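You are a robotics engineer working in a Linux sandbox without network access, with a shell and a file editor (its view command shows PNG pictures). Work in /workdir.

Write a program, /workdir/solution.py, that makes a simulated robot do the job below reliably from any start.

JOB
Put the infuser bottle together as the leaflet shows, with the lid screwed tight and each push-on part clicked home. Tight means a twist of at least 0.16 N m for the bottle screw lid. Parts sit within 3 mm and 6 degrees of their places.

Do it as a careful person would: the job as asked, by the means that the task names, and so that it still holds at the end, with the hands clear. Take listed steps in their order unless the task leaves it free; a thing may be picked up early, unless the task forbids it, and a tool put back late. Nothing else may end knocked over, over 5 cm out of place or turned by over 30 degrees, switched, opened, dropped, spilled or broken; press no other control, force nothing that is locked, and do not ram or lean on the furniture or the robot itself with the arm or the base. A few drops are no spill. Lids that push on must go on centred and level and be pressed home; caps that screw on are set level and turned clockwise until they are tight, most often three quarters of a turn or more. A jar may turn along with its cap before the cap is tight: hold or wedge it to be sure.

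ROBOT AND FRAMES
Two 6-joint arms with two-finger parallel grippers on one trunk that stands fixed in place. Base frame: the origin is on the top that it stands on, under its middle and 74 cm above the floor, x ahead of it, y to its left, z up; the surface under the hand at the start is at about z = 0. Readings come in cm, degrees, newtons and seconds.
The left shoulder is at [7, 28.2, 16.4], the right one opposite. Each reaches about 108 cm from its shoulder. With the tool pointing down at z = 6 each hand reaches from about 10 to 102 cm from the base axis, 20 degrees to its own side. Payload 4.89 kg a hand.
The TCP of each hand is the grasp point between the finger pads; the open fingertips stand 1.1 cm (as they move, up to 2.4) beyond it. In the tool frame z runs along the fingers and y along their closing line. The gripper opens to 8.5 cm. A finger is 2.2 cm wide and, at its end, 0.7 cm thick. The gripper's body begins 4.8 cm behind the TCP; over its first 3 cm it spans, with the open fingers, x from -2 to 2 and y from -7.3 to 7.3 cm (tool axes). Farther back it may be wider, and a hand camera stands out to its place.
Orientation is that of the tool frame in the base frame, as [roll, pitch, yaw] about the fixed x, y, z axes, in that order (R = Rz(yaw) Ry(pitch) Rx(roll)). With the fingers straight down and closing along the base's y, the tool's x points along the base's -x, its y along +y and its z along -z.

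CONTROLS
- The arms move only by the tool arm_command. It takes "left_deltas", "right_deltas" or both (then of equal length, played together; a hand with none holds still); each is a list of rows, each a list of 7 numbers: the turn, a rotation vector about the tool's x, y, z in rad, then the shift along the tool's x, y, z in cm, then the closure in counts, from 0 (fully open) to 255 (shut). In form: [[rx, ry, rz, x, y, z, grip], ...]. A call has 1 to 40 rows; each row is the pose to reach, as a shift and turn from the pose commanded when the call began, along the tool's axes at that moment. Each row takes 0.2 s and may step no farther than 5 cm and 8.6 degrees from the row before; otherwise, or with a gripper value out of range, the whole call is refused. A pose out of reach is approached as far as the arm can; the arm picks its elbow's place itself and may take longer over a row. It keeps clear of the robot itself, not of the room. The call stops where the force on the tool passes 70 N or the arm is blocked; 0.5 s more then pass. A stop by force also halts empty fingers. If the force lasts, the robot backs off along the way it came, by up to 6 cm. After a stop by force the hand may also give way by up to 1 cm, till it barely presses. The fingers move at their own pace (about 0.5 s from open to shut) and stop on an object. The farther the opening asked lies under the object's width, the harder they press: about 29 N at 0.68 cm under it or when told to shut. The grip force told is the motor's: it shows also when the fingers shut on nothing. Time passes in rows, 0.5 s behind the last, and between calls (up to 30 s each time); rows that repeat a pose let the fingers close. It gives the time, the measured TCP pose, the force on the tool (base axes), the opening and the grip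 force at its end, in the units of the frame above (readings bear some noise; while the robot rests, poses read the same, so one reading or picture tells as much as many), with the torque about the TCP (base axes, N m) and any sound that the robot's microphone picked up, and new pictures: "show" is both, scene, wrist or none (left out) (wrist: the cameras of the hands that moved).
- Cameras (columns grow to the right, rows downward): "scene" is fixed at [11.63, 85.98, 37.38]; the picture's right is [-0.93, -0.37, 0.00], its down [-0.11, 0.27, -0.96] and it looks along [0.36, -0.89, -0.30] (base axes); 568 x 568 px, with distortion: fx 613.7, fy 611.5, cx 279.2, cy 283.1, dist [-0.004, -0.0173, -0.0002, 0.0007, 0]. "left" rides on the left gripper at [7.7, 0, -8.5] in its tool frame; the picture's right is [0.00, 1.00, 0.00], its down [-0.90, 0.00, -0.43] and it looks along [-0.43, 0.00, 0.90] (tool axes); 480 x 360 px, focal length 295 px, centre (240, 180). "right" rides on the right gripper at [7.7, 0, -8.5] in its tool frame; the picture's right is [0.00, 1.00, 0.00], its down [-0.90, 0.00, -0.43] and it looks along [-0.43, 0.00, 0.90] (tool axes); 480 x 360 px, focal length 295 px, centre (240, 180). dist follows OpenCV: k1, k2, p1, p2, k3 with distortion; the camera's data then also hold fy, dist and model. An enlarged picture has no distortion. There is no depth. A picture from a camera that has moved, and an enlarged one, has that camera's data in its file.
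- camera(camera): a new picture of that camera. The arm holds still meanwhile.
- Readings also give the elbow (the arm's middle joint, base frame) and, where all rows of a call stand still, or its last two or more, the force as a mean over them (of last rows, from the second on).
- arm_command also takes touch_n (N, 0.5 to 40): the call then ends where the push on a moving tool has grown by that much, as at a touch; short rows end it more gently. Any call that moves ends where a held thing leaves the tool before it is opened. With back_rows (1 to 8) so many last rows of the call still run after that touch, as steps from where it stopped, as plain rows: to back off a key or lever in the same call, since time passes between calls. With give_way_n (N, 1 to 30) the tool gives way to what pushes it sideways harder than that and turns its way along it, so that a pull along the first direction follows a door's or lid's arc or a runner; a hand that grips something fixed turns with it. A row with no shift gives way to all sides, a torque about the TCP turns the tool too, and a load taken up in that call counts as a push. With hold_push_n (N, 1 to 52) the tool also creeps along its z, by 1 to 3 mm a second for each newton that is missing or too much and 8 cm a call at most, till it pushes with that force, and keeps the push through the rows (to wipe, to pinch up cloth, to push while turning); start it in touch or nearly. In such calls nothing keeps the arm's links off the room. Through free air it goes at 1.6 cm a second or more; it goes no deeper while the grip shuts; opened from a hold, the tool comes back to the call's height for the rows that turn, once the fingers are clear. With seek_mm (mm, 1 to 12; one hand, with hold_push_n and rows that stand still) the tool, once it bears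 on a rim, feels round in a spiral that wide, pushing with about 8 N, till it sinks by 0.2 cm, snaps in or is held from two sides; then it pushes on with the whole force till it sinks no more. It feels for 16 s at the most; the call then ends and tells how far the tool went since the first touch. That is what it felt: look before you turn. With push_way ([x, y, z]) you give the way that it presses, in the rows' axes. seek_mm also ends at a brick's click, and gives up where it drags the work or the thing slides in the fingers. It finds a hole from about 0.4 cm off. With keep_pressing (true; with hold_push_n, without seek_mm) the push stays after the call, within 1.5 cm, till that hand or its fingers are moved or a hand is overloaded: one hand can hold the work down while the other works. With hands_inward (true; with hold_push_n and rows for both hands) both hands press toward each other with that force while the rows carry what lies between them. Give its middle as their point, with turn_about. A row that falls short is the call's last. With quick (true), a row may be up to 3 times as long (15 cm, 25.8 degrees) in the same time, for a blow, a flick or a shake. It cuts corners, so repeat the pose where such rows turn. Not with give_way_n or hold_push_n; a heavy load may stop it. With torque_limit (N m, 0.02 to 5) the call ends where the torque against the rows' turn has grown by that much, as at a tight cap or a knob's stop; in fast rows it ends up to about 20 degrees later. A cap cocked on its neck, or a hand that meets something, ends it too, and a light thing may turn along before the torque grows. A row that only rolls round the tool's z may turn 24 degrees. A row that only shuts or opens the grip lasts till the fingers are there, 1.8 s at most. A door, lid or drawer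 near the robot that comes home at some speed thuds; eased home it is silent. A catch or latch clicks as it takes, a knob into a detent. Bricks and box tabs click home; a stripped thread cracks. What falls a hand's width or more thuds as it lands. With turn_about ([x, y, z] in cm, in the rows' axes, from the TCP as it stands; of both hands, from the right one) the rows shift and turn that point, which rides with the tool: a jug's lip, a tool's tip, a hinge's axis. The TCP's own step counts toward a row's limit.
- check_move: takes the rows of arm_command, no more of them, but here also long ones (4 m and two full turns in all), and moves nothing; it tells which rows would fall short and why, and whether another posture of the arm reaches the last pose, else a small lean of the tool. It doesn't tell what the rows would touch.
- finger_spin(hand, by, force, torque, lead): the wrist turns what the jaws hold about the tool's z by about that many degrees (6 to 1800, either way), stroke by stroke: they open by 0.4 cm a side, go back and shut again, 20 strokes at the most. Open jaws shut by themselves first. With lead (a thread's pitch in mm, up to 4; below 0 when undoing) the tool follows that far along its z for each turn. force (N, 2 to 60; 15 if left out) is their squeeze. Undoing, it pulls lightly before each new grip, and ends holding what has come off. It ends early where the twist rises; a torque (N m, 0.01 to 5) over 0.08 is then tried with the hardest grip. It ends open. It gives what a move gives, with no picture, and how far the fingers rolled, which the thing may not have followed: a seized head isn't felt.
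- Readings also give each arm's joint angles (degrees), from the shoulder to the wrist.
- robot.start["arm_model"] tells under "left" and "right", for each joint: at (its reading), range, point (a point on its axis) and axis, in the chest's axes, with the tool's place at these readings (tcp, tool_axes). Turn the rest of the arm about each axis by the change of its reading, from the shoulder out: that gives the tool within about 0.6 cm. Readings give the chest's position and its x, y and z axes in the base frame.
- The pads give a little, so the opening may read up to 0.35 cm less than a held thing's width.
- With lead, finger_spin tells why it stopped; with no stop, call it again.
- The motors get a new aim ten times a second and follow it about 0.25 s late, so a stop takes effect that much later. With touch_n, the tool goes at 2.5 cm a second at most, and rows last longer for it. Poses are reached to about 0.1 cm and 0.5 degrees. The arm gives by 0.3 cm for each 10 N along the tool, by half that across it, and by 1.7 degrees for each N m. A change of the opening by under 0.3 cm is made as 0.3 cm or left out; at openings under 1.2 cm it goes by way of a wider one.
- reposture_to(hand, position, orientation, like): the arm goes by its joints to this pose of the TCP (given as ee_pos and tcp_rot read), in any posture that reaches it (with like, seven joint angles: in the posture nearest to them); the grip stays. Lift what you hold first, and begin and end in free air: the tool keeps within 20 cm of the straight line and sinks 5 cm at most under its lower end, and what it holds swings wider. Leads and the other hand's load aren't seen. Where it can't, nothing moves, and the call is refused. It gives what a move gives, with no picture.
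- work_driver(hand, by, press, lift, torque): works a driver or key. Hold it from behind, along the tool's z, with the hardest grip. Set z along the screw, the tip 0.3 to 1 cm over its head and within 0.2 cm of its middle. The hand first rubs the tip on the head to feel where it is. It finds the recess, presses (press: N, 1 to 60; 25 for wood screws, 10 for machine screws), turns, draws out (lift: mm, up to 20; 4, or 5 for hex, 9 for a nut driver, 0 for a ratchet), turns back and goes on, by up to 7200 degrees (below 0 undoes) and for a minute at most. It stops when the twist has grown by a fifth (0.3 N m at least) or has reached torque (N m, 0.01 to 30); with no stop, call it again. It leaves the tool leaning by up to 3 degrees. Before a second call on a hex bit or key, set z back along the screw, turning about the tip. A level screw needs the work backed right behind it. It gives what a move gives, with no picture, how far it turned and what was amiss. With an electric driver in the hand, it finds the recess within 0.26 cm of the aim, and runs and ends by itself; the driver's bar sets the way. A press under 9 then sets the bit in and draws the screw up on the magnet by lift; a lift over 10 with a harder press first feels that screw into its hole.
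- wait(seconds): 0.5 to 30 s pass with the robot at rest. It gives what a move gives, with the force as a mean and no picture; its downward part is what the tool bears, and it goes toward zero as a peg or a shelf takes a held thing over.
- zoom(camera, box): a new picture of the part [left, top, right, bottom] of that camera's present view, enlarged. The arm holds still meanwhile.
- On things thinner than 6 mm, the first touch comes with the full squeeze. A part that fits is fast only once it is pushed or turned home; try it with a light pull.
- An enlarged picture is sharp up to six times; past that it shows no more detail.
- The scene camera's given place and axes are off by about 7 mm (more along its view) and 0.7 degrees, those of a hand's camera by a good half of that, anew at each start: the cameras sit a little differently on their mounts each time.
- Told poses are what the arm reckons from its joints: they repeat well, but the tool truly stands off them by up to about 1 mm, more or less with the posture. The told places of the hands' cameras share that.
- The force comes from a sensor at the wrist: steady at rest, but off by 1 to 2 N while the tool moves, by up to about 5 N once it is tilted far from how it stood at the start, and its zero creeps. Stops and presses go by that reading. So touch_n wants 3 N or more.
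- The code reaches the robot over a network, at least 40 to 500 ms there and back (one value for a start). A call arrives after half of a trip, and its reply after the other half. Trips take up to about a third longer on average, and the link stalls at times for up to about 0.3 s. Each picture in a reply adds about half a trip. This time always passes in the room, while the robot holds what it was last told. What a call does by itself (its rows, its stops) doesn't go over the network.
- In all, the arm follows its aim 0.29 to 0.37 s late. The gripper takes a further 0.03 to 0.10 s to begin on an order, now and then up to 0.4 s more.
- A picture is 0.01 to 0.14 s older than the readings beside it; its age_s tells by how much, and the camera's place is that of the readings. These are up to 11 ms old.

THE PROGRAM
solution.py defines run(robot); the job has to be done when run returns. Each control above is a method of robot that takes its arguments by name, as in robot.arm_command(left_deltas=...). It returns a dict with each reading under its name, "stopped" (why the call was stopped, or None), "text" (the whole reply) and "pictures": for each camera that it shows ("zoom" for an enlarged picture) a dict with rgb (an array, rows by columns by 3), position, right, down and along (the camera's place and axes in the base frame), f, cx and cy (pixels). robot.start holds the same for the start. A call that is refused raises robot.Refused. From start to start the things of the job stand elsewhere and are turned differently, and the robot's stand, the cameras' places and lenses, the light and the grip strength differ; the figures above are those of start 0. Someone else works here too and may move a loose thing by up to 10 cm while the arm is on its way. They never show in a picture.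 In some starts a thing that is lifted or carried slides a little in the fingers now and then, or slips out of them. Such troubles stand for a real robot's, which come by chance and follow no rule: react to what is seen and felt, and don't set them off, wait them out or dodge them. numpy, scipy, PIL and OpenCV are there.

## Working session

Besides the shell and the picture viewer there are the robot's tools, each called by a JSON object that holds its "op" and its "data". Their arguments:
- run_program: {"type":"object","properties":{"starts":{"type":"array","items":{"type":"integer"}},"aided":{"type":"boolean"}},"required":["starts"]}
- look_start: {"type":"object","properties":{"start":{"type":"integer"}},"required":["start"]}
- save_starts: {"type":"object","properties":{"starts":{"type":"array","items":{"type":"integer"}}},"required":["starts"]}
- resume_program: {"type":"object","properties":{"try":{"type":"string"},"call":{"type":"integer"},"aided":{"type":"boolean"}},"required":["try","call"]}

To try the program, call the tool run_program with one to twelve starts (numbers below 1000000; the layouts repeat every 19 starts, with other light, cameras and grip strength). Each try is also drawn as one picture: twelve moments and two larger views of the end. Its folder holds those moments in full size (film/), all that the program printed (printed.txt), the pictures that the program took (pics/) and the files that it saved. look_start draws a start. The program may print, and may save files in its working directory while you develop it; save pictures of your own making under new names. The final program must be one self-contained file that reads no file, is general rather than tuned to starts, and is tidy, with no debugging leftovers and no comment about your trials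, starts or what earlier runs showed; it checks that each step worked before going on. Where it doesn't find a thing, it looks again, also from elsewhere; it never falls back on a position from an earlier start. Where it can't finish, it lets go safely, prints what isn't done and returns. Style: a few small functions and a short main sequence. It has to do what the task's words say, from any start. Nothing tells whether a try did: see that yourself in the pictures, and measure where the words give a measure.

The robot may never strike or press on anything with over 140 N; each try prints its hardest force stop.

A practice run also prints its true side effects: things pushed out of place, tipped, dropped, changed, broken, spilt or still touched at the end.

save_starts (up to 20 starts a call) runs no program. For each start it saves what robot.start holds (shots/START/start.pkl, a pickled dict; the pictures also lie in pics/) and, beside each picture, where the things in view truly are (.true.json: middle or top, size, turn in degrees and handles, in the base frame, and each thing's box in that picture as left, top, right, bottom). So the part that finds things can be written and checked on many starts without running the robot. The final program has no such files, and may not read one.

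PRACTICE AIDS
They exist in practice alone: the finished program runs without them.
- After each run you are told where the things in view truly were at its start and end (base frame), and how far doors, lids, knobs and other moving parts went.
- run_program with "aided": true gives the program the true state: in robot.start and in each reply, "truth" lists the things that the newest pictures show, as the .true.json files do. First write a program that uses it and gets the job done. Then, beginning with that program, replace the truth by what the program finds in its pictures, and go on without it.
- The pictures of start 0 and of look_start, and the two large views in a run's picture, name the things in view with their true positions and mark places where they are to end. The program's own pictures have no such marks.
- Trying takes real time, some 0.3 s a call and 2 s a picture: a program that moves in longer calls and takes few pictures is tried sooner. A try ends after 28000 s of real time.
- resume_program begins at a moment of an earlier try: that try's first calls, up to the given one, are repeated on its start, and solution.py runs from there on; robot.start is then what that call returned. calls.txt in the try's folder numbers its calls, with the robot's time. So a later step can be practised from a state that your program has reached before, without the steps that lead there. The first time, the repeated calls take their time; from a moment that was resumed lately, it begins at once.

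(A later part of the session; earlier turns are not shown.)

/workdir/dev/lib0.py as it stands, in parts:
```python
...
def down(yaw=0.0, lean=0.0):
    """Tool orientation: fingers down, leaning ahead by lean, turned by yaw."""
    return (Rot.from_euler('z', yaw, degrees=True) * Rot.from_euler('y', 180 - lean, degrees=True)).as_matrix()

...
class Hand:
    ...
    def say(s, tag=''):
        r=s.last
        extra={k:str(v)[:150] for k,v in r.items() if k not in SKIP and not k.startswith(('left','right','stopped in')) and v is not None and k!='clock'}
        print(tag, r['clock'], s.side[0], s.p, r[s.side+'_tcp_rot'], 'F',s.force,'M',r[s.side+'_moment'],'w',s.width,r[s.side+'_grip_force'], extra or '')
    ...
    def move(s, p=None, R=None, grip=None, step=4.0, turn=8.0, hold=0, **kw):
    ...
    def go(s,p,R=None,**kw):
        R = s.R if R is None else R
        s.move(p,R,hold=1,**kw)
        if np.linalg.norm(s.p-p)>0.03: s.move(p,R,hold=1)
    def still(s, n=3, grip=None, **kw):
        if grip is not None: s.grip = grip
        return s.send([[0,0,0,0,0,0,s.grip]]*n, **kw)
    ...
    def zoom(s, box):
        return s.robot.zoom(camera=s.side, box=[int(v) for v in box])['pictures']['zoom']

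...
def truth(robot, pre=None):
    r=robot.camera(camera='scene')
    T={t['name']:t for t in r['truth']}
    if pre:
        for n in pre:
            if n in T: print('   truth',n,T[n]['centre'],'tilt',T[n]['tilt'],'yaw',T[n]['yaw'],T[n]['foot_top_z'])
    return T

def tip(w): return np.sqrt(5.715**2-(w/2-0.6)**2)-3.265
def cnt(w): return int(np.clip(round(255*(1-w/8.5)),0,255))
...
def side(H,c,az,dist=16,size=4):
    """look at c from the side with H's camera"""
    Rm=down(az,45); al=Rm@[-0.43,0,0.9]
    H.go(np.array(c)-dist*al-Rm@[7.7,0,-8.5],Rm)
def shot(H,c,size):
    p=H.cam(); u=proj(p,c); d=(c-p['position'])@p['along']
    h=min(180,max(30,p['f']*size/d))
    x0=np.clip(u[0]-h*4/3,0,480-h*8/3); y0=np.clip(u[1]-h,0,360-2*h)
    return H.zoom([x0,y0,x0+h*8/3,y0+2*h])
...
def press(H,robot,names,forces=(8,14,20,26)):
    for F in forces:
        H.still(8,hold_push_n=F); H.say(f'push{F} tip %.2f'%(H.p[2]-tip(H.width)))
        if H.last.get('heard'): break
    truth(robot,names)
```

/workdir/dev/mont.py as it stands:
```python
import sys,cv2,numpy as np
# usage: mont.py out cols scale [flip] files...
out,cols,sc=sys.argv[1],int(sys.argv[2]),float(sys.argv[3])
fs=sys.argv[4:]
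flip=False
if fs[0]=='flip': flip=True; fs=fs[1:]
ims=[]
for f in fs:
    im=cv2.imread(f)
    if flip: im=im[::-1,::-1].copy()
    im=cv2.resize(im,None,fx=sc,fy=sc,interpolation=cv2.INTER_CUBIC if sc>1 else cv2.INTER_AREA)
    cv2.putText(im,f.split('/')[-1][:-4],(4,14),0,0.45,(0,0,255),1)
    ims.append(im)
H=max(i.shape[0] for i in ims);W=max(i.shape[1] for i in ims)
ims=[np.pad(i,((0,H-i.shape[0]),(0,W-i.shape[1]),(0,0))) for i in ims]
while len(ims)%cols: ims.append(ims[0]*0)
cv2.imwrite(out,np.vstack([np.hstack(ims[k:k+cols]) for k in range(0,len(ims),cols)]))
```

{"op": "resume_program", "data": {"try": "runs/021_start10", "call": 330, "aided": true}}

```text
start 10: the program ran to its end; ended at 483 s after 38 calls; force stops 0; side effects: none; picture: runs/023_start10/film.png
truly, at the start (base frame, cm): grip sleeve middle [32.0, 10.9, 3.4], turned -156.0 degrees; carry loop middle [24.0, 22.2, 2.0], turned -90.0 degrees; infuser basket middle [31.8, 26.9, 5.8], turned -99.0 degrees; ice stick middle [44.7, -0.6, 4.8], turned 112.0 degrees; seal ring middle [24.0, -18.0, 2.0], turned -90.0 degrees; bottle body middle [41.0, 15.0, 8.4], turned -90.0 degrees; ice stick stopper middle [38.6, -33.2, 1.9], turned -101.0 degrees; strainer middle [32.5, -18.0, 2.6], turned -90.0 degrees; bottle screw lid middle [38.4, -1.1, 3.3], turned 70.0 degrees; drinking spout middle [18.8, -21.6, 2.3], turned 60.0 degrees; spout cap middle [31.5, -26.7, 2.1], turned 47.0 degrees; bottle leaflet middle [59.8, -6.0, 13.3], turned -90.0 degrees; purple stock tumbler middle [63.0, -52.5, 4.5], turned 90.0 degrees; red stock tumbler middle [62.5, -61.0, 4.5], turned 90.0 degrees; bottle work board middle [32.5, -6.0, 1.1], turned -90.0 degrees; yellow stock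 tumbler middle [63.5, 40.5, 4.5], turned 90.0 degrees
truly, at the end (base frame, cm): grip sleeve middle [29.2, -6.0, 5.8], turned -178.0 degrees; carry loop middle [28.8, -7.4, 14.4], turned -105.0 degrees; infuser basket middle [29.1, -6.0, 12.7], turned -116.0 degrees; ice stick middle [29.2, -6.0, 12.1], turned 54.0 degrees; bottle body middle [29.2, -6.0, 8.8], turned -106.0 degrees; ice stick stopper middle [38.7, -33.2, 1.9], turned -101.0 degrees; strainer middle [29.1, -6.0, 17.9], turned -106.0 degrees; bottle screw lid middle [29.2, -6.0, 17.2], turned 69.0 degrees; drinking spout middle [18.8, -21.6, 2.3], turned 60.0 degrees; spout cap middle [31.5, -26.7, 2.1], turned 47.0 degrees; bottle work board middle [32.5, -6.0, 1.1], turned -90.0 degrees; bottle boot middle [29.2, -6.0, 2.1], turned -106.0 degrees; bottle leaflet middle [59.8, -6.0, 13.3], turned -90.0 degrees
0.04] w 5.61 27.8 
   left M [0.1, 0.09, -0.12]
turn3 464.2 r [29.16 -5.97 18.87] [179.7, 0.1, 147.1] F [-0.4  0.3  5. ] M [0.14, -0.16, 0.03] w 5.61 28.0 
   left M [0.07, 0.03, -0.14]
turn4 465.9 r [29.2  -5.97 18.85] [179.7, 0.0, 137.4] F [-2.1 -0.9  5.9] M [0.02, -0.11, 0.07] w 5.61 27.7 
   left M [0.05, 0.1, -0.17]
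turn5 467.6 r [29.19 -5.98 18.85] [179.7, 0.0, 127.4] F [-2.3 -0.3  3. ] M [0.0, -0.2, 0.16] w 5.61 28.0 
   left M [0.1, 0.09, -0.3]
   truth bottle body [29.2, -6.0, 8.8] tilt 0 yaw -107.0 [1.3, 16.3]
   truth bottle screw lid [29.2, -6.0, 17.2] tilt 0 yaw 86.0 [14.8, 19.5]
rest 469.2 r [29.19 -5.98 18.85] [179.7, 0.0, 127.3] F [-2.2  0.   2.7] M [-0.01, -0.18, 0.16] w 5.61 28.0 
turn6 470.9 r [29.19 -5.99 18.81] [179.7, 0.0, 117.5] F [-2.3 -0.7  5.7] M [-0.02, -0.14, 0.29] w 5.61 27.9 
   left M [0.09, 0.07, -0.39]
   truth bottle body [29.2, -6.0, 8.8] tilt 0 yaw -107.0 [1.3, 16.3]
   truth bottle screw lid [29.2, -6.0, 17.2] tilt 0 yaw 76.0 [14.8, 19.5]
rest 472.6 r [29.19 -5.99 18.81] [179.7, 0.0, 117.5] F [-2.5 -0.7  5.7] M [-0.03, -0.17, 0.28] w 5.61 28.1 
turn7 474.2 r [29.18 -6.   18.79] [179.7, 0.0, 108.1] F [-2.5 -0.6  5.7] M [-0.07, -0.16, 0.49] w 5.55 27.5 
   left M [0.16, 0.07, -0.63]
   truth bottle body [29.2, -6.0, 8.8] tilt 0 yaw -107.0 [1.3, 16.3]
   truth bottle screw lid [29.2, -6.0, 17.2] tilt 0 yaw 68.0 [14.8, 19.5]
rest 475.9 r [29.18 -6.   18.79] [179.7, 0.0, 108.0] F [-1.7 -0.7  4.8] M [-0.02, -0.1, 0.5] w 5.55 27.1 
clock: 475.9
left_ee_pos: [29.15, -5.96, 11.15]
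left_tcp_rot: [179.3, -78.6, -132.0]
left_wrist_force: [2.3, 0.5, 1.1]
left_mean force: [2.75, 0.6, 0.72]
left_moment: [0.1, 0.05, -0.61]
left_width: 5.13
left_grip_force: 27.3
left_joint angles: [22.2, 25.1, 0.0, 115.5, 80.6, 23.3, 28.0]
left_elbow: [22.39, 34.5, 54.91]
right_ee_pos: [29.18, -6.0, 18.79]
right_tcp_rot: [179.7, 0.0, 108.0]
right_wrist_force: [-1.7, -0.7, 4.8]
right_mean force: [-2.0, -0.93, 5.35]
right_moment: [-0.02, -0.1, 0.5]
right_width: 5.55
right_grip_force: 27.1
right_joint angles: [39.1, -7.3, 0.0, 120.7, 113.7, 90.1, 111.0]
right_elbow: [1.39, -44.81, 58.6]
right joints allow a turn about the tool's z of: [60.0, -280.0]
chest position: [0.0, 0.01, 16.41]
chest axes: [[1.0, 0.0, 0.0], [0.0, 1.0, 0.0], [0.0, 0.0, 1.0]]
   truth bottle screw lid [29.2, -6.0, 17.2] tilt 0 yaw 69.0 [14.8, 19.5]
   truth bottle body [29.2, -6.0, 8.8] tilt 0 yaw -106.0 [1.3, 16.3]
   truth carry loop [28.8, -7.4, 14.4] tilt 0 yaw -105.0 [14.0, 14.8]
```

```bash
cd /workdir && cat runs/023_start10/printed.txt | cut -c1-150 | grep -v '^left_\|^right_\|^chest' | head -60
```

```text
[10.2, 1.5, 0.0, 115.9, 87.1, 35.3, -55.5]
[9.9, 20.1, 0.0, 106.3, 58.4, 34.2, -11.6]
[11.7, 24.5, 0.0, 110.3, 67.3, 32.3, 19.0]
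b 448.4 l [29.14 -5.98 11.16] [177.9, -78.1, -129.8] F [ 2.  -0.3  0.9] M [0.13, 0.03, -0.16] w 8.52 0.1 
[22.2, 24.5, 0.0, 116.5, 82.8, 23.0, 30.2]
hold 451.6 l [29.15 -5.97 11.15] [179.3, -78.6, -131.2] F [2.  0.1 1.1] M [0.11, 0.06, -0.11] w 5.13 27.6 
   truth bottle body [29.2, -6.0, 8.8] tilt 0 yaw -106.0 [1.3, 16.3]
push 457.4 r [29.19 -5.99 18.91] [179.7, 0.0, -172.9] F [-1.9 -0.3  5.4] M [0.02, -0.14, 0.0] w 5.61 27.4 
turn0 459.1 r [29.2  -5.98 18.9 ] [179.7, 0.0, 177.1] F [-1.8 -0.6  5.8] M [0.02, -0.09, 0.03] w 5.61 27.3 
   left M [0.09, 0.11, -0.15]
turn1 460.8 r [29.2  -5.98 18.89] [179.7, 0.0, 167.1] F [-2.  -0.6  5.4] M [-0.01, -0.1, 0.03] w 5.61 27.8 
   left M [0.1, 0.07, -0.12]
turn2 462.5 r [29.2  -5.97 18.88] [179.7, 0.0, 157.0] F [-2.2 -0.6  5.5] M [0.02, -0.13, 0.04] w 5.61 27.8 
   left M [0.1, 0.09, -0.12]
turn3 464.2 r [29.16 -5.97 18.87] [179.7, 0.1, 147.1] F [-0.4  0.3  5. ] M [0.14, -0.16, 0.03] w 5.61 28.0 
   left M [0.07, 0.03, -0.14]
turn4 465.9 r [29.2  -5.97 18.85] [179.7, 0.0, 137.4] F [-2.1 -0.9  5.9] M [0.02, -0.11, 0.07] w 5.61 27.7 
   left M [0.05, 0.1, -0.17]
turn5 467.6 r [29.19 -5.98 18.85] [179.7, 0.0, 127.4] F [-2.3 -0.3  3. ] M [0.0, -0.2, 0.16] w 5.61 28.0 
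   left M [0.1, 0.09, -0.3]
   truth bottle body [29.2, -6.0, 8.8] tilt 0 yaw -107.0 [1.3, 16.3]
   truth bottle screw lid [29.2, -6.0, 17.2] tilt 0 yaw 86.0 [14.8, 19.5]
rest 469.2 r [29.19 -5.98 18.85] [179.7, 0.0, 127.3] F [-2.2  0.   2.7] M [-0.01, -0.18, 0.16] w 5.61 28.0 
turn6 470.9 r [29.19 -5.99 18.81] [179.7, 0.0, 117.5] F [-2.3 -0.7  5.7] M [-0.02, -0.14, 0.29] w 5.61 27.9 
   left M [0.09, 0.07, -0.39]
   truth bottle body [29.2, -6.0, 8.8] tilt 0 yaw -107.0 [1.3, 16.3]
   truth bottle screw lid [29.2, -6.0, 17.2] tilt 0 yaw 76.0 [14.8, 19.5]
rest 472.6 r [29.19 -5.99 18.81] [179.7, 0.0, 117.5] F [-2.5 -0.7  5.7] M [-0.03, -0.17, 0.28] w 5.61 28.1 
turn7 474.2 r [29.18 -6.   18.79] [179.7, 0.0, 108.1] F [-2.5 -0.6  5.7] M [-0.07, -0.16, 0.49] w 5.55 27.5 
   left M [0.16, 0.07, -0.63]
   truth bottle body [29.2, -6.0, 8.8] tilt 0 yaw -107.0 [1.3, 16.3]
   truth bottle screw lid [29.2, -6.0, 17.2] tilt 0 yaw 68.0 [14.8, 19.5]
rest 475.9 r [29.18 -6.   18.79] [179.7, 0.0, 108.0] F [-1.7 -0.7  4.8] M [-0.02, -0.1, 0.5] w 5.55 27.1 
clock: 475.9
right joints allow a turn about the tool's z of: [60.0, -280.0]
   truth bottle screw lid [29.2, -6.0, 17.2] tilt 0 yaw 69.0 [14.8, 19.5]
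   truth bottle body [29.2, -6.0, 8.8] tilt 0 yaw -106.0 [1.3, 16.3]
   truth carry loop [28.8, -7.4, 14.4] tilt 0 yaw -105.0 [14.0, 14.8]
```

```bash
cd /workdir
cat dev/lib0.py > solution.py && cat >> solution.py <<'EOF'
def run(robot):
    L, R = Hand(robot,'left'), Hand(robot,'right')
    B=np.array([28.77,-6.35]); C=np.array([*B,17.5])
    L.move([*L.p[:2],30]); side(L,[*B,19],-90,22); L.still(2,grip=0)
    T=truth(robot,['ice stick stopper','ice stick','infuser basket'])
    xy=np.array(T['ice stick stopper']['centre'][:2])
    R.move([*R.p[:2],26]); R.go([*xy,8],down(0),grip=cnt(2.2))
    R.go([*xy,2.3+tip(1.2)],step=2); shot(R,np.array([*xy,2]),2)
    R.still(4,grip=cnt(1.5)); R.say('near')
    R.still(4,grip=cnt(0.85)); R.say('grip'); shot(R,np.array([*xy,2]),2)
    R.move([*xy,26]); R.say('lift'); T=truth(robot,['ice stick stopper'])
    if T['ice stick stopper']['centre'][2]<10: return
    S=np.array(T['ice stick']['centre'][:2]) if 'ice stick' in T else B
    R.go([*S,23]); shot(R,np.array([*S,17.5]),2.5)
    R.move([*S,19.5],step=0.15,touch_n=3); R.say('touch tip %.2f'%(R.p[2]-tip(R.width))); shot(R,np.array([*S,17.5]),2.5)
    R.go([*S,R.p[2]+0.05]); truth(robot,['ice stick stopper','ice stick'])
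    R.still(3,grip=cnt(1.25)); R.say('rel');truth(robot,['ice stick stopper','ice stick'])
    R.still(3,grip=cnt(1.7)); R.move([*S,23]); shot(R,np.array([*S,17.5]),2.5); truth(robot,['ice stick stopper','ice stick'])
    R.go([*B,21],grip=255); R.move([*B,19],step=0.15,touch_n=3); R.say('touch tip %.2f'%(R.p[2]-tip(R.width)))
    press(R,robot,['ice stick stopper','ice stick'],(5,9,14,20,26))
    R.move([*B,23]); shot(R,np.array([*S,17.5]),2.5); truth(robot,['ice stick stopper','ice stick'])
EOF
```

```text
(no output)
```

{"op": "resume_program", "data": {"try": "runs/011_start10", "call": 163, "aided": true}}

```text
start 10: the program ran to its end; ended at 267 s after 45 calls; force stops 0; side effects: none; picture: runs/024_start10/film.png
truly, at the start (base frame, cm): grip sleeve middle [32.0, 10.9, 3.4], turned -156.0 degrees; carry loop middle [24.0, 22.2, 2.0], turned -90.0 degrees; infuser basket middle [31.8, 26.9, 5.8], turned -99.0 degrees; ice stick middle [44.7, -0.6, 4.8], turned 112.0 degrees; seal ring middle [24.0, -18.0, 2.0], turned -90.0 degrees; bottle body middle [41.0, 15.0, 8.4], turned -90.0 degrees; ice stick stopper middle [38.6, -33.2, 1.9], turned -101.0 degrees; strainer middle [32.5, -18.0, 2.6], turned -90.0 degrees; bottle screw lid middle [38.4, -1.1, 3.3], turned 70.0 degrees; drinking spout middle [18.8, -21.6, 2.3], turned 60.0 degrees; spout cap middle [31.5, -26.7, 2.1], turned 47.0 degrees; bottle leaflet middle [59.8, -6.0, 13.3], turned -90.0 degrees; purple stock tumbler middle [63.0, -52.5, 4.5], turned 90.0 degrees; red stock tumbler middle [62.5, -61.0, 4.5], turned 90.0 degrees; bottle work board middle [32.5, -6.0, 1.1], turned -90.0 degrees; yellow stock tumbler middle [63.5, 40.5, 4.5], turned 90.0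 degrees
truly, at the end (base frame, cm): grip sleeve middle [28.8, -6.3, 5.8], turned -162.0 degrees; carry loop middle [28.9, -7.8, 14.4], turned -89.0 degrees; infuser basket middle [28.8, -6.4, 12.7], turned -99.0 degrees; ice stick middle [28.9, -6.2, 12.1], turned 70.0 degrees; seal ring middle [24.0, -18.0, 2.0], turned -90.0 degrees; bottle body middle [28.8, -6.3, 8.8], turned -90.0 degrees; ice stick stopper middle [28.9, -6.2, 16.4], turned -102.0 degrees; strainer middle [32.5, -18.0, 2.6], turned -90.0 degrees; bottle screw lid middle [38.4, -1.1, 3.3], turned 70.0 degrees; drinking spout middle [18.8, -21.6, 2.3], turned 60.0 degrees; spout cap middle [31.5, -26.7, 2.1], turned 47.0 degrees; bottle boot middle [28.8, -6.3, 2.1], turned -90.0 degrees; bottle work board middle [32.5, -6.0, 1.1], turned -90.0 degrees; bottle leaflet middle [59.8, -6.0, 13.3], turned -90.0 degrees
   truth ice stick stopper [38.6, -33.2, 1.9] tilt 0 yaw -101.0 [0.9, 2.9]
   truth ice stick [28.8, -6.3, 12.1] tilt 0 yaw 70.0 [8.2, 15.9]
   truth infuser basket [28.8, -6.4, 12.7] tilt 0 yaw -99.0 [7.8, 17.5]
near 232.5 r [ 38.59 -33.21   4.74] [-180.0, 0.3, 180.0] F [-0.6  0.2  0. ] M [-0.02, -0.08, 0.0] w 1.47 0.0 
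grip 234.0 r [ 38.6  -33.21   4.74] [-180.0, 0.3, 180.0] F [-0.6  0.2  0. ] M [-0.02, -0.1, 0.0] w 1.17 12.5 
lift 236.3 r [ 38.58 -33.21  26.03] [-180.0, 0.3, 180.0] F [0.5 0.1 0. ] M [0.0, 0.05, -0.01] w 1.17 12.3 
   truth ice stick stopper [38.6, -33.2, 23.2] tilt 0 yaw -101.0 [22.2, 24.2]
touch tip 17.49 244.6 r [28.83 -6.26 19.94] [-180.0, 0.3, 180.0] F [-0.6  0.   1.2] M [0.01, -0.1, 0.02] w 1.17 12.5 {'stopped': "stopped in row 24 (right hand): the force on the tool changed by as much as was asked; the commanded pose now lies on the row's line, as far along as "}
   truth ice stick stopper [28.8, -6.4, 17.2] tilt 0 yaw -101.0 [16.2, 18.1]
   truth ice stick [28.8, -6.3, 12.1] tilt 0 yaw 70.0 [8.2, 15.9]
rel 248.5 r [28.83 -6.36 20.03] [-180.0, 0.3, 180.0] F [-0.8  0.2 -0.1] M [-0.02, -0.12, 0.01] w 1.17 12.3 
   truth ice stick stopper [28.8, -6.4, 17.2] tilt 0 yaw -101.0 [16.2, 18.1]
   truth ice stick [28.8, -6.3, 12.1] tilt 0 yaw 70.0 [8.2, 15.9]
   truth ice stick stopper [28.8, -6.3, 16.5] tilt 0 yaw -102.0 [15.6, 17.5]
   truth ice stick [28.8, -6.3, 12.1] tilt 0 yaw 70.0 [8.2, 15.9]
touch tip 17.48 256.0 r [28.77 -6.37 19.9 ] [-180.0, 0.3, 180.0] F [-0.6  0.3  0.6] M [-0.05, -0.1, 0.0] w 0.0 17.8 {'stopped': "stopped in row 10 (right hand): the force on the tool changed by as much as was asked; the commanded pose now lies on the row's line, as far along as "}
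push5 tip 17.45 258.3 r [28.79 -6.35 19.87] [-180.0, 0.3, 180.0] F [-0.8  0.1  4.6] M [-0.02, -0.11, 0.0] w 0.0 17.9 
push9 tip 17.42 260.6 r [28.88 -6.33 19.84] [179.9, 0.4, 180.0] F [-0.9 -0.2  9.5] M [0.0, -0.1, 0.0] w 0.0 17.9 
push14 tip 17.39 262.9 r [28.87 -6.35 19.81] [179.8, 0.5, 180.0] F [-0.8  0.1 13.9] M [-0.04, -0.08, 0.0] w 0.0 18.0 
push20 tip 17.28 265.2 r [28.95 -6.32 19.7 ] [179.7, 0.6, 180.0] F [-1.2  0.  19.2] M [-0.03, -0.09, 0.01] w 0.0 18.2 {'heard': 'snap'}
   truth ice stick stopper [29.0, -6.2, 16.3] tilt 0 yaw -102.0 [15.4, 17.3]
   truth ice stick [28.9, -6.2, 12.0] tilt 0 yaw 70.0 [8.1, 15.9]
   truth ice stick stopper [28.9, -6.2, 16.4] tilt 0 yaw -102.0 [15.4, 17.4]
   truth ice stick [28.9, -6.2, 12.1] tilt 0 yaw 70.0 [8.2, 15.9]
```

```bash
cd /workdir && cat runs/024_start10/printed.txt | cut -c1-150 | head -12;  python dev/mont.py tmp/a.png 4 0.8 flip $(ls runs/024_start10/pics/*zoom.png | tail -6)
```

```text
   truth ice stick stopper [38.6, -33.2, 1.9] tilt 0 yaw -101.0 [0.9, 2.9]
   truth ice stick [28.8, -6.3, 12.1] tilt 0 yaw 70.0 [8.2, 15.9]
   truth infuser basket [28.8, -6.4, 12.7] tilt 0 yaw -99.0 [7.8, 17.5]
near 232.5 r [ 38.59 -33.21   4.74] [-180.0, 0.3, 180.0] F [-0.6  0.2  0. ] M [-0.02, -0.08, 0.0] w 1.47 0.0 
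grip 234.0 r [ 38.6  -33.21   4.74] [-180.0, 0.3, 180.0] F [-0.6  0.2  0. ] M [-0.02, -0.1, 0.0] w 1.17 12.5 
lift 236.3 r [ 38.58 -33.21  26.03] [-180.0, 0.3, 180.0] F [0.5 0.1 0. ] M [0.0, 0.05, -0.01] w 1.17 12.3 
   truth ice stick stopper [38.6, -33.2, 23.2] tilt 0 yaw -101.0 [22.2, 24.2]
touch tip 17.49 244.6 r [28.83 -6.26 19.94] [-180.0, 0.3, 180.0] F [-0.6  0.   1.2] M [0.01, -0.1, 0.02] w 1.17 12.5 {'stopped': "stopped in row 24 (r
   truth ice stick stopper [28.8, -6.4, 17.2] tilt 0 yaw -101.0 [16.2, 18.1]
   truth ice stick [28.8, -6.3, 12.1] tilt 0 yaw 70.0 [8.2, 15.9]
rel 248.5 r [28.83 -6.36 20.03] [-180.0, 0.3, 180.0] F [-0.8  0.2 -0.1] M [-0.02, -0.12, 0.01] w 1.17 12.3 
   truth ice stick stopper [28.8, -6.4, 17.2] tilt 0 yaw -101.0 [16.2, 18.1]
```

View /workdir/tmp/a.png

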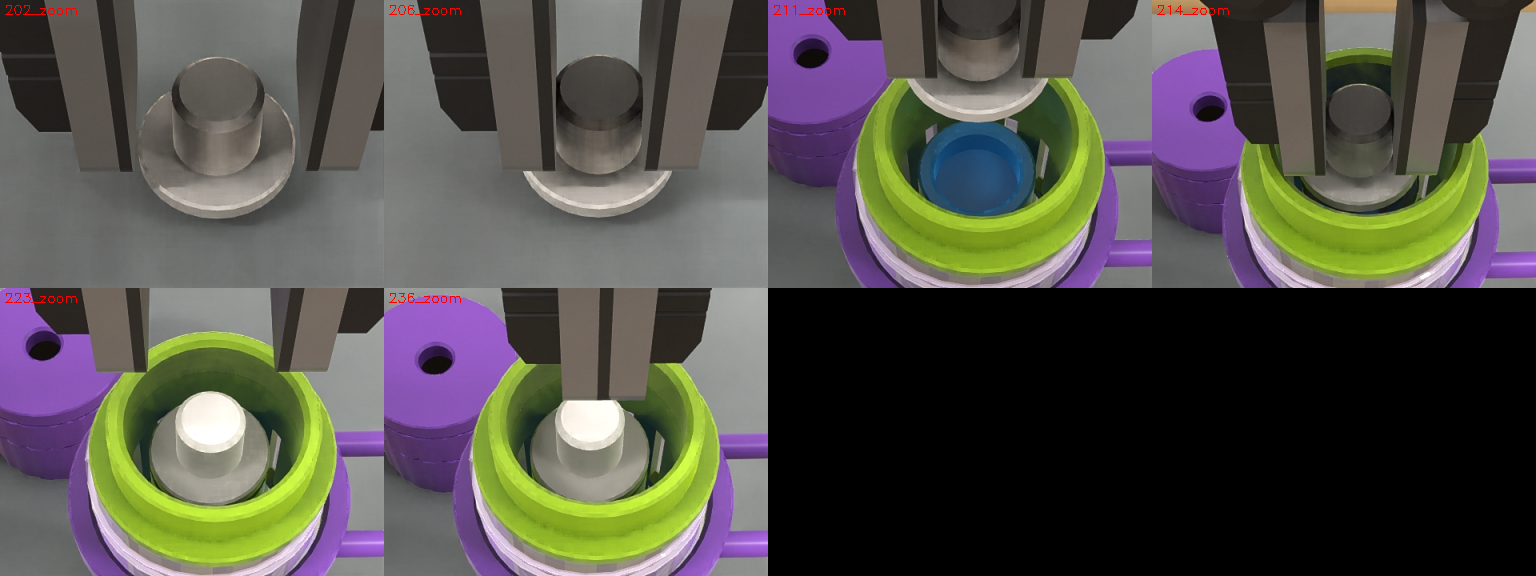

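```bash
cd /workdir
python - <<'EOF'
import json,glob
short={'bottle body':'body','grip sleeve':'slv','infuser basket':'bask','ice stick':'stick','ice stick stopper':'stop','bottle screw lid':'lid','drinking spout':'spout','spout cap':'cap'}
for s in range(19):
    T={}
    for f in glob.glob(f'shots/{s}/pics/*.true.json'):
        for t in json.load(open(f))['things']: T[t['name']]=t
    b=T.get('bottle work board',{}).get('centre',[0,0])
    out=f"{s} B{b[0]},{b[1]} "
    for n,k in short.items():
        if n in T:
            t=T[n]; c=t['centre']
            out+=f"{k}({c[0]-b[0]:.0f},{c[1]-b[1]:.0f}"+(f" T{t['tilt']} z{t['foot_top_z']}" if t['tilt'] or t['foot_top_z'][0]!=0.9 else '').replace(', ',',')+") "
        else: out+=k+'? '
    print(out)
EOF
```

```text
0 B0,0 body(46,7 T90 z[0.9,6.1]) slv(47,26) bask(38,39) stick(39,5) stop(43,-22) lid(48,-4) spout(21,-14 T0 z[0.0,2.7]) cap(46,-18) 
1 B27.5,-1.0 body(3,2 T90 z[0.9,6.1]) slv(0,17) bask(3,45 T87 z[-0.8,4.8]) stick(13,12) stop(10,-30) lid(9,-21) spout? cap(14,1) 
2 B0,0 body(39,23 T90 z[0.9,6.1]) slv(28,21) bask(49,33 T87 z[-0.8,4.8]) stick(40,14) stop(30,-20) lid(39,8) spout? cap(40,-5) 
3 B27.5,-11.0 body(6,16 T90 z[0.9,6.1]) slv(-7,11) bask(7,35) stick(8,0) stop(8,-26) lid(11,-9) spout(-15,-12) cap(5,-19) 
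4 B32.5,4.0 body(11,7 T90 z[0.9,6.1]) slv(0,22) bask(12,25) stick(7,-5) stop(6,-32) lid(10,-17) spout(-8,-29) cap(-2,-17) 
5 B32.5,-6.0 body(7,21 T90 z[0.9,6.1]) slv(-3,18) bask(11,32) stick(2,-1) stop(8,-23) lid(10,-4) spout(-5,-30) cap(-3,-6) 
6 B32.5,4.0 body(6,18 T90 z[0.9,6.1]) slv(10,2) bask(10,29) stick(11,15) stop(3,-40 T115 z[-0.7,2.5]) lid(2,-19) spout? cap(10,-19) 
7 B27.5,-1.0 body(11,6 T90 z[0.9,6.1]) slv(-2,-20) bask(2,34) stick(-2,21) stop(4,-38) lid(7,-10) spout(-14,-7) cap(6,-22) 
8 B32.5,-6.0 body(13,20 T90 z[0.9,6.1]) slv(9,0) bask(2,35) stick(4,12) stop(9,-24) lid(8,-16) spout? cap(1,-20) 
9 B27.5,4.0 body(13,-4 T90 z[0.5,6.5]) slv(2,20) bask(-3,38) stick(9,-21) stop(7,-27) lid(12,8) spout(-10,-1) cap(-4,-17) 
10 B32.5,-6.0 body(8,21) slv(-0,17) bask(-1,33) stick(12,5) stop(6,-27) lid(6,5) spout(-14,-16) cap(-1,-21) 
11 B37.5,4.0 body(-5,9 T90 z[0.9,6.1]) slv(11,-8) bask(8,30) stick(15,-15) stop(12,-25) lid(12,2) spout(-11,-17) cap(-2,-19) 
12 B27.5,-11.0 body(11,21 T90 z[0.9,6.1]) slv(8,-11) bask(2,26) stick(5,6) stop(-5,-32) lid(2,-21) spout? cap(6,-2) 
13 B32.5,-6.0 body(11,-7 T90 z[0.9,6.1]) slv(-5,8) bask(8,35) stick(5,-8) stop(11,-24) lid(11,-17) spout? cap(5,-16) 
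14 B37.5,-1.0 body(-6,19 T90 z[0.9,6.1]) slv(10,4) bask(2,35) stick(10,19) stop(2,-32) lid(10,-18) spout(-7,-30) cap(-3,-18) 
15 B37.5,-11.0 body(5,22 T90 z[0.9,6.1]) slv(12,-1) bask(3,35) stick(-6,15) stop(-4,-36) lid(7,-10) spout(-12,3) cap(2,-1) 
16 B37.5,-11.0 body(8,21) slv(-6,18) bask(-5,37) stick(10,-11) stop(3,-38) lid(7,-22) spout(-18,-12 T0 z[0.0,2.7]) cap(10,6) 
17 B37.5,-11.0 body(7,-3 T90 z[0.9,6.1]) slv(5,8) bask(14,29) stick(13,-21) stop(-1,-23) lid(7,18) spout(-10,12) cap(-6,-17) 
18 B0,0 body(40,7 T90 z[0.9,6.1]) slv(31,6) bask(30,38 T87 z[-1.2,5.4]) stick(39,-4) stop(37,-38) lid(35,-24) spout(22,-38) cap(36,-11) 
```

```bash
cd /workdir && python - <<'EOF'
import pickle,numpy as np
from scipy.spatial.transform import Rotation as Rot
np.set_printoptions(precision=3,suppress=True,linewidth=200)
for s in (0,1,2,5,9,13,17):
    st=pickle.load(open(f'shots/{s}/start.pkl','rb'))
    for side in ('left','right'):
        p=st['pictures'][side]; R=Rot.from_euler('xyz',st[side+'_tcp_rot'],degrees=True).as_matrix()
        print(s,side,R.T@(p['position']-np.array(st[side+'_ee_pos'])),R.T@p['along'],p['f'],p['cx'],p['cy'],p['rgb'].shape,[k for k in p if k not in('rgb','position','right','down','along','f','cx','cy')], st[side+'_ee_pos'],st['arm_model'][side]['point'][0],st['chest position'])
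print(p['position'],p['along'],p['right'])
z=pickle.load(open('runs/004_start4/top_strainer.pkl','rb')); print({k:v for k,v in z.items() if k!='rgb'})
EOF
```

```text
0 left [ 7.52 -0.09 -8.46] [-0.429 -0.001  0.903] 295.4 240.0 180.0 (360, 480, 3) ['age_s'] [59.48, 32.57, 30.18] [6.0, 42.0, 0.0] [0.01, 0.0, 16.41]
0 right [ 7.71  0.02 -8.42] [-0.429 -0.001  0.903] 295.4 240.0 180.0 (360, 480, 3) ['age_s'] [52.58, -19.56, 32.75] [6.0, -42.0, 0.0] [0.01, 0.0, 16.41]
1 left [ 7.77  0.2  -8.47] [-0.431  0.001  0.903] 295.4 240.0 180.0 (360, 480, 3) ['age_s'] [51.84, 21.58, 29.42] [6.0, 42.0, 0.0] [-0.0, -0.0, 16.39]
1 right [ 7.645 -0.002 -8.417] [-0.431  0.     0.902] 295.4 240.0 180.0 (360, 480, 3) ['age_s'] [52.27, -20.23, 27.01] [6.0, -42.0, 0.0] [-0.0, -0.0, 16.39]
2 left [ 7.51  0.07 -8.45] [-0.431 -0.001  0.902] 295.4 240.0 180.0 (360, 480, 3) ['age_s'] [47.98, 29.06, 25.3] [6.0, 42.0, 0.0] [-0.01, -0.02, 16.41]
2 right [ 7.715 -0.005 -8.427] [-0.43   0.     0.903] 295.4 240.0 180.0 (360, 480, 3) ['age_s'] [56.91, -20.06, 30.48] [6.0, -42.0, 0.0] [-0.01, -0.02, 16.41]
5 left [ 7.46  0.11 -8.48] [-0.43  -0.001  0.903] 295.4 240.0 180.0 (360, 480, 3) ['age_s'] [54.18, 14.52, 31.86] [6.0, 42.0, 0.0] [0.01, -0.01, 16.4]
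5 right [ 7.71 -0.01 -8.38] [-0.43  -0.001  0.903] 295.4 240.0 180.0 (360, 480, 3) ['age_s'] [58.96, -30.68, 35.33] [6.0, -42.0, 0.0] [0.01, -0.01, 16.4]
9 left [ 7.66  0.19 -8.46] [-0.43  -0.002  0.903] 295.4 240.0 180.0 (360, 480, 3) ['age_s'] [47.66, 29.56, 35.26] [6.0, 42.0, 0.0] [-0.0, -0.0, 16.39]
9 right [ 7.71 -0.02 -8.43] [-0.43  -0.002  0.903] 295.4 240.0 180.0 (360, 480, 3) ['age_s'] [54.71, -12.56, 26.71] [6.0, -42.0, 0.0] [-0.0, -0.0, 16.39]
13 left [ 7.59  0.08 -8.47] [-0.431  0.     0.902] 295.4 240.0 180.0 (360, 480, 3) ['age_s'] [55.56, 7.79, 35.49] [6.0, 42.0, 0.0] [0.0, 0.01, 16.41]
13 right [ 7.735 -0.01  -8.454] [-0.431  0.     0.903] 295.4 240.0 180.0 (360, 480, 3) ['age_s'] [60.31, -48.79, 31.21] [6.0, -42.0, 0.0] [0.0, 0.01, 16.41]
17 left [ 7.53  0.08 -8.46] [-0.43   0.002  0.903] 295.4 240.0 180.0 (360, 480, 3) ['age_s'] [55.27, 9.58, 30.24] [6.0, 42.0, 0.0] [0.0, 0.0, 16.4]
17 right [ 7.69 -0.04 -8.42] [-0.43   0.002  0.903] 295.4 240.0 180.0 (360, 480, 3) ['age_s'] [49.79, -33.0, 25.53] [6.0, -42.0, 0.0] [0.0, 0.0, 16.4]
[ 42.1  -33.04  33.95] [ 0.43   0.002 -0.903] [0.    1.    0.003]
{'position': array([32.52, -8.06, 26.4 ]), 'right': array([-0.002,  1.   , -0.002]), 'down': array([0.964, 0.003, 0.267]), 'along': array([ 0.267, -0.001, -0.964]), 'f': 1715.3, 'cx': 234.2, 'cy': 656.1, 'age_s': 0.045}
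```

```bash
cd /workdir && cat > dev/collect.py <<'EOF'
# data collection (aided): survey + calibration + close views, all from safe heights
def ori(yaw,lean,roll=0): return Rot.from_euler('ZYZ', [yaw, 180 - lean, roll], degrees=True).as_matrix()
DATA=[]
def rec(tag,H,pic,r=None):
    DATA.append(dict(tag=tag,side=H.side,pic=pic,p=H.p.copy(),R=H.R.copy(),w=H.width,q=H.joints))
TRUTH={}
def upd(r):
    for t in r.get('truth') or []: TRUTH[t['name']]=t
def aim(H,c,size):
    cam=H.p+H.R@[7.7,0,-8.45]; A=H.R@np.array([[0,1,0],[-.903,0,-.43],[-.43,0,.903]]).T
    d=(c-cam)@A; u=np.array([240,180])+295.4*d[:2]/d[2]; h=min(180,max(30,295.4*size/d[2]))
    x0=np.clip(u[0]-h*4/3,0,480-h*8/3); y0=np.clip(u[1]-h,0,360-2*h)
    return H.zoom([x0,y0,x0+h*8/3,y0+2*h])
def look(H,tag,c,yaw,lean,off,d,size,sidew=0,zmin=8):
    Rm=ori(yaw,lean); ray=Rm@[-np.sin(np.radians(off)),np.tan(np.radians(sidew)),np.cos(np.radians(off))]; ray/=np.linalg.norm(ray)
    p=c-d*ray-Rm@[7.7,0,-8.45]
    if p[2]<zmin: p=p-ray*(zmin-p[2])/-ray[2]
    H.move(p,Rm,hold=2); rec(tag,H,aim(H,c,size))
def run(robot):
    L, R = Hand(robot,'left'), Hand(robot,'right'); upd(robot.start)
    for H,s in ((L,1),(R,-1)):
        H.move([40,s*36,34])
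    for H,s in ((L,1),(R,-1)):
        for x,y,lean in ((39,33,0),(39,11,0),(31,11,-20),(33,33,-20)):
            H.move([x,s*y,33],ori(0,lean),hold=2); r=robot.camera(camera=H.side); upd(r); rec('survey',H,r['pictures'][H.side])
        H.move([38,s*40,35],ori(0,0))
    B=np.array(TRUTH['bottle boot']['centre'])
    for H,s in ((L,1),(R,-1)):
        for yaw,lean,off,d,sw in ((0,0,10,38,0),(0,0,30,22,0),(-s*100,0,10,20,20),(-s*100,0,30,36,-20),(s*50,0,10,20,-20),(s*50,0,30,22,15)):
            look(H,'calib',B,yaw,lean,off,d,4,sw,zmin=13.5)
        H.move([*H.p[:2],22],ori(0,0))
        for n,t in sorted(TRUTH.items(),key=lambda t:t[1]['centre'][1]*s):
            c=np.array(t['centre'])
            if any(k in n for k in ('tumbler','leaflet','board','boot')) or not (c[1]-B[1])*s>0 or abs(c[1])>55: continue
            size=max(t['size'])/2+1
            yaw=np.degrees(np.arctan2(c[1]-s*42,c[0]-6)) if c[0]>24 else -s*120
            look(H,n,c,yaw,0,10,22,size,zmin=14); look(H,n,c,yaw,0,33,24,size,zmin=14)
        H.move([*H.p[:2],25]); H.move([38,s*40,35],ori(0,0))
    pickle.dump(dict(data=DATA,truth=TRUTH,start={k:v for k,v in robot.start.items() if k!='pictures'}),open('data.pkl','wb'))
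    print({n:(t['centre'],t['tilt']) for n,t in TRUTH.items() if 'spout' in n})
EOF
cat dev/lib0.py dev/collect.py > solution.py
```

```text
(no output)
```

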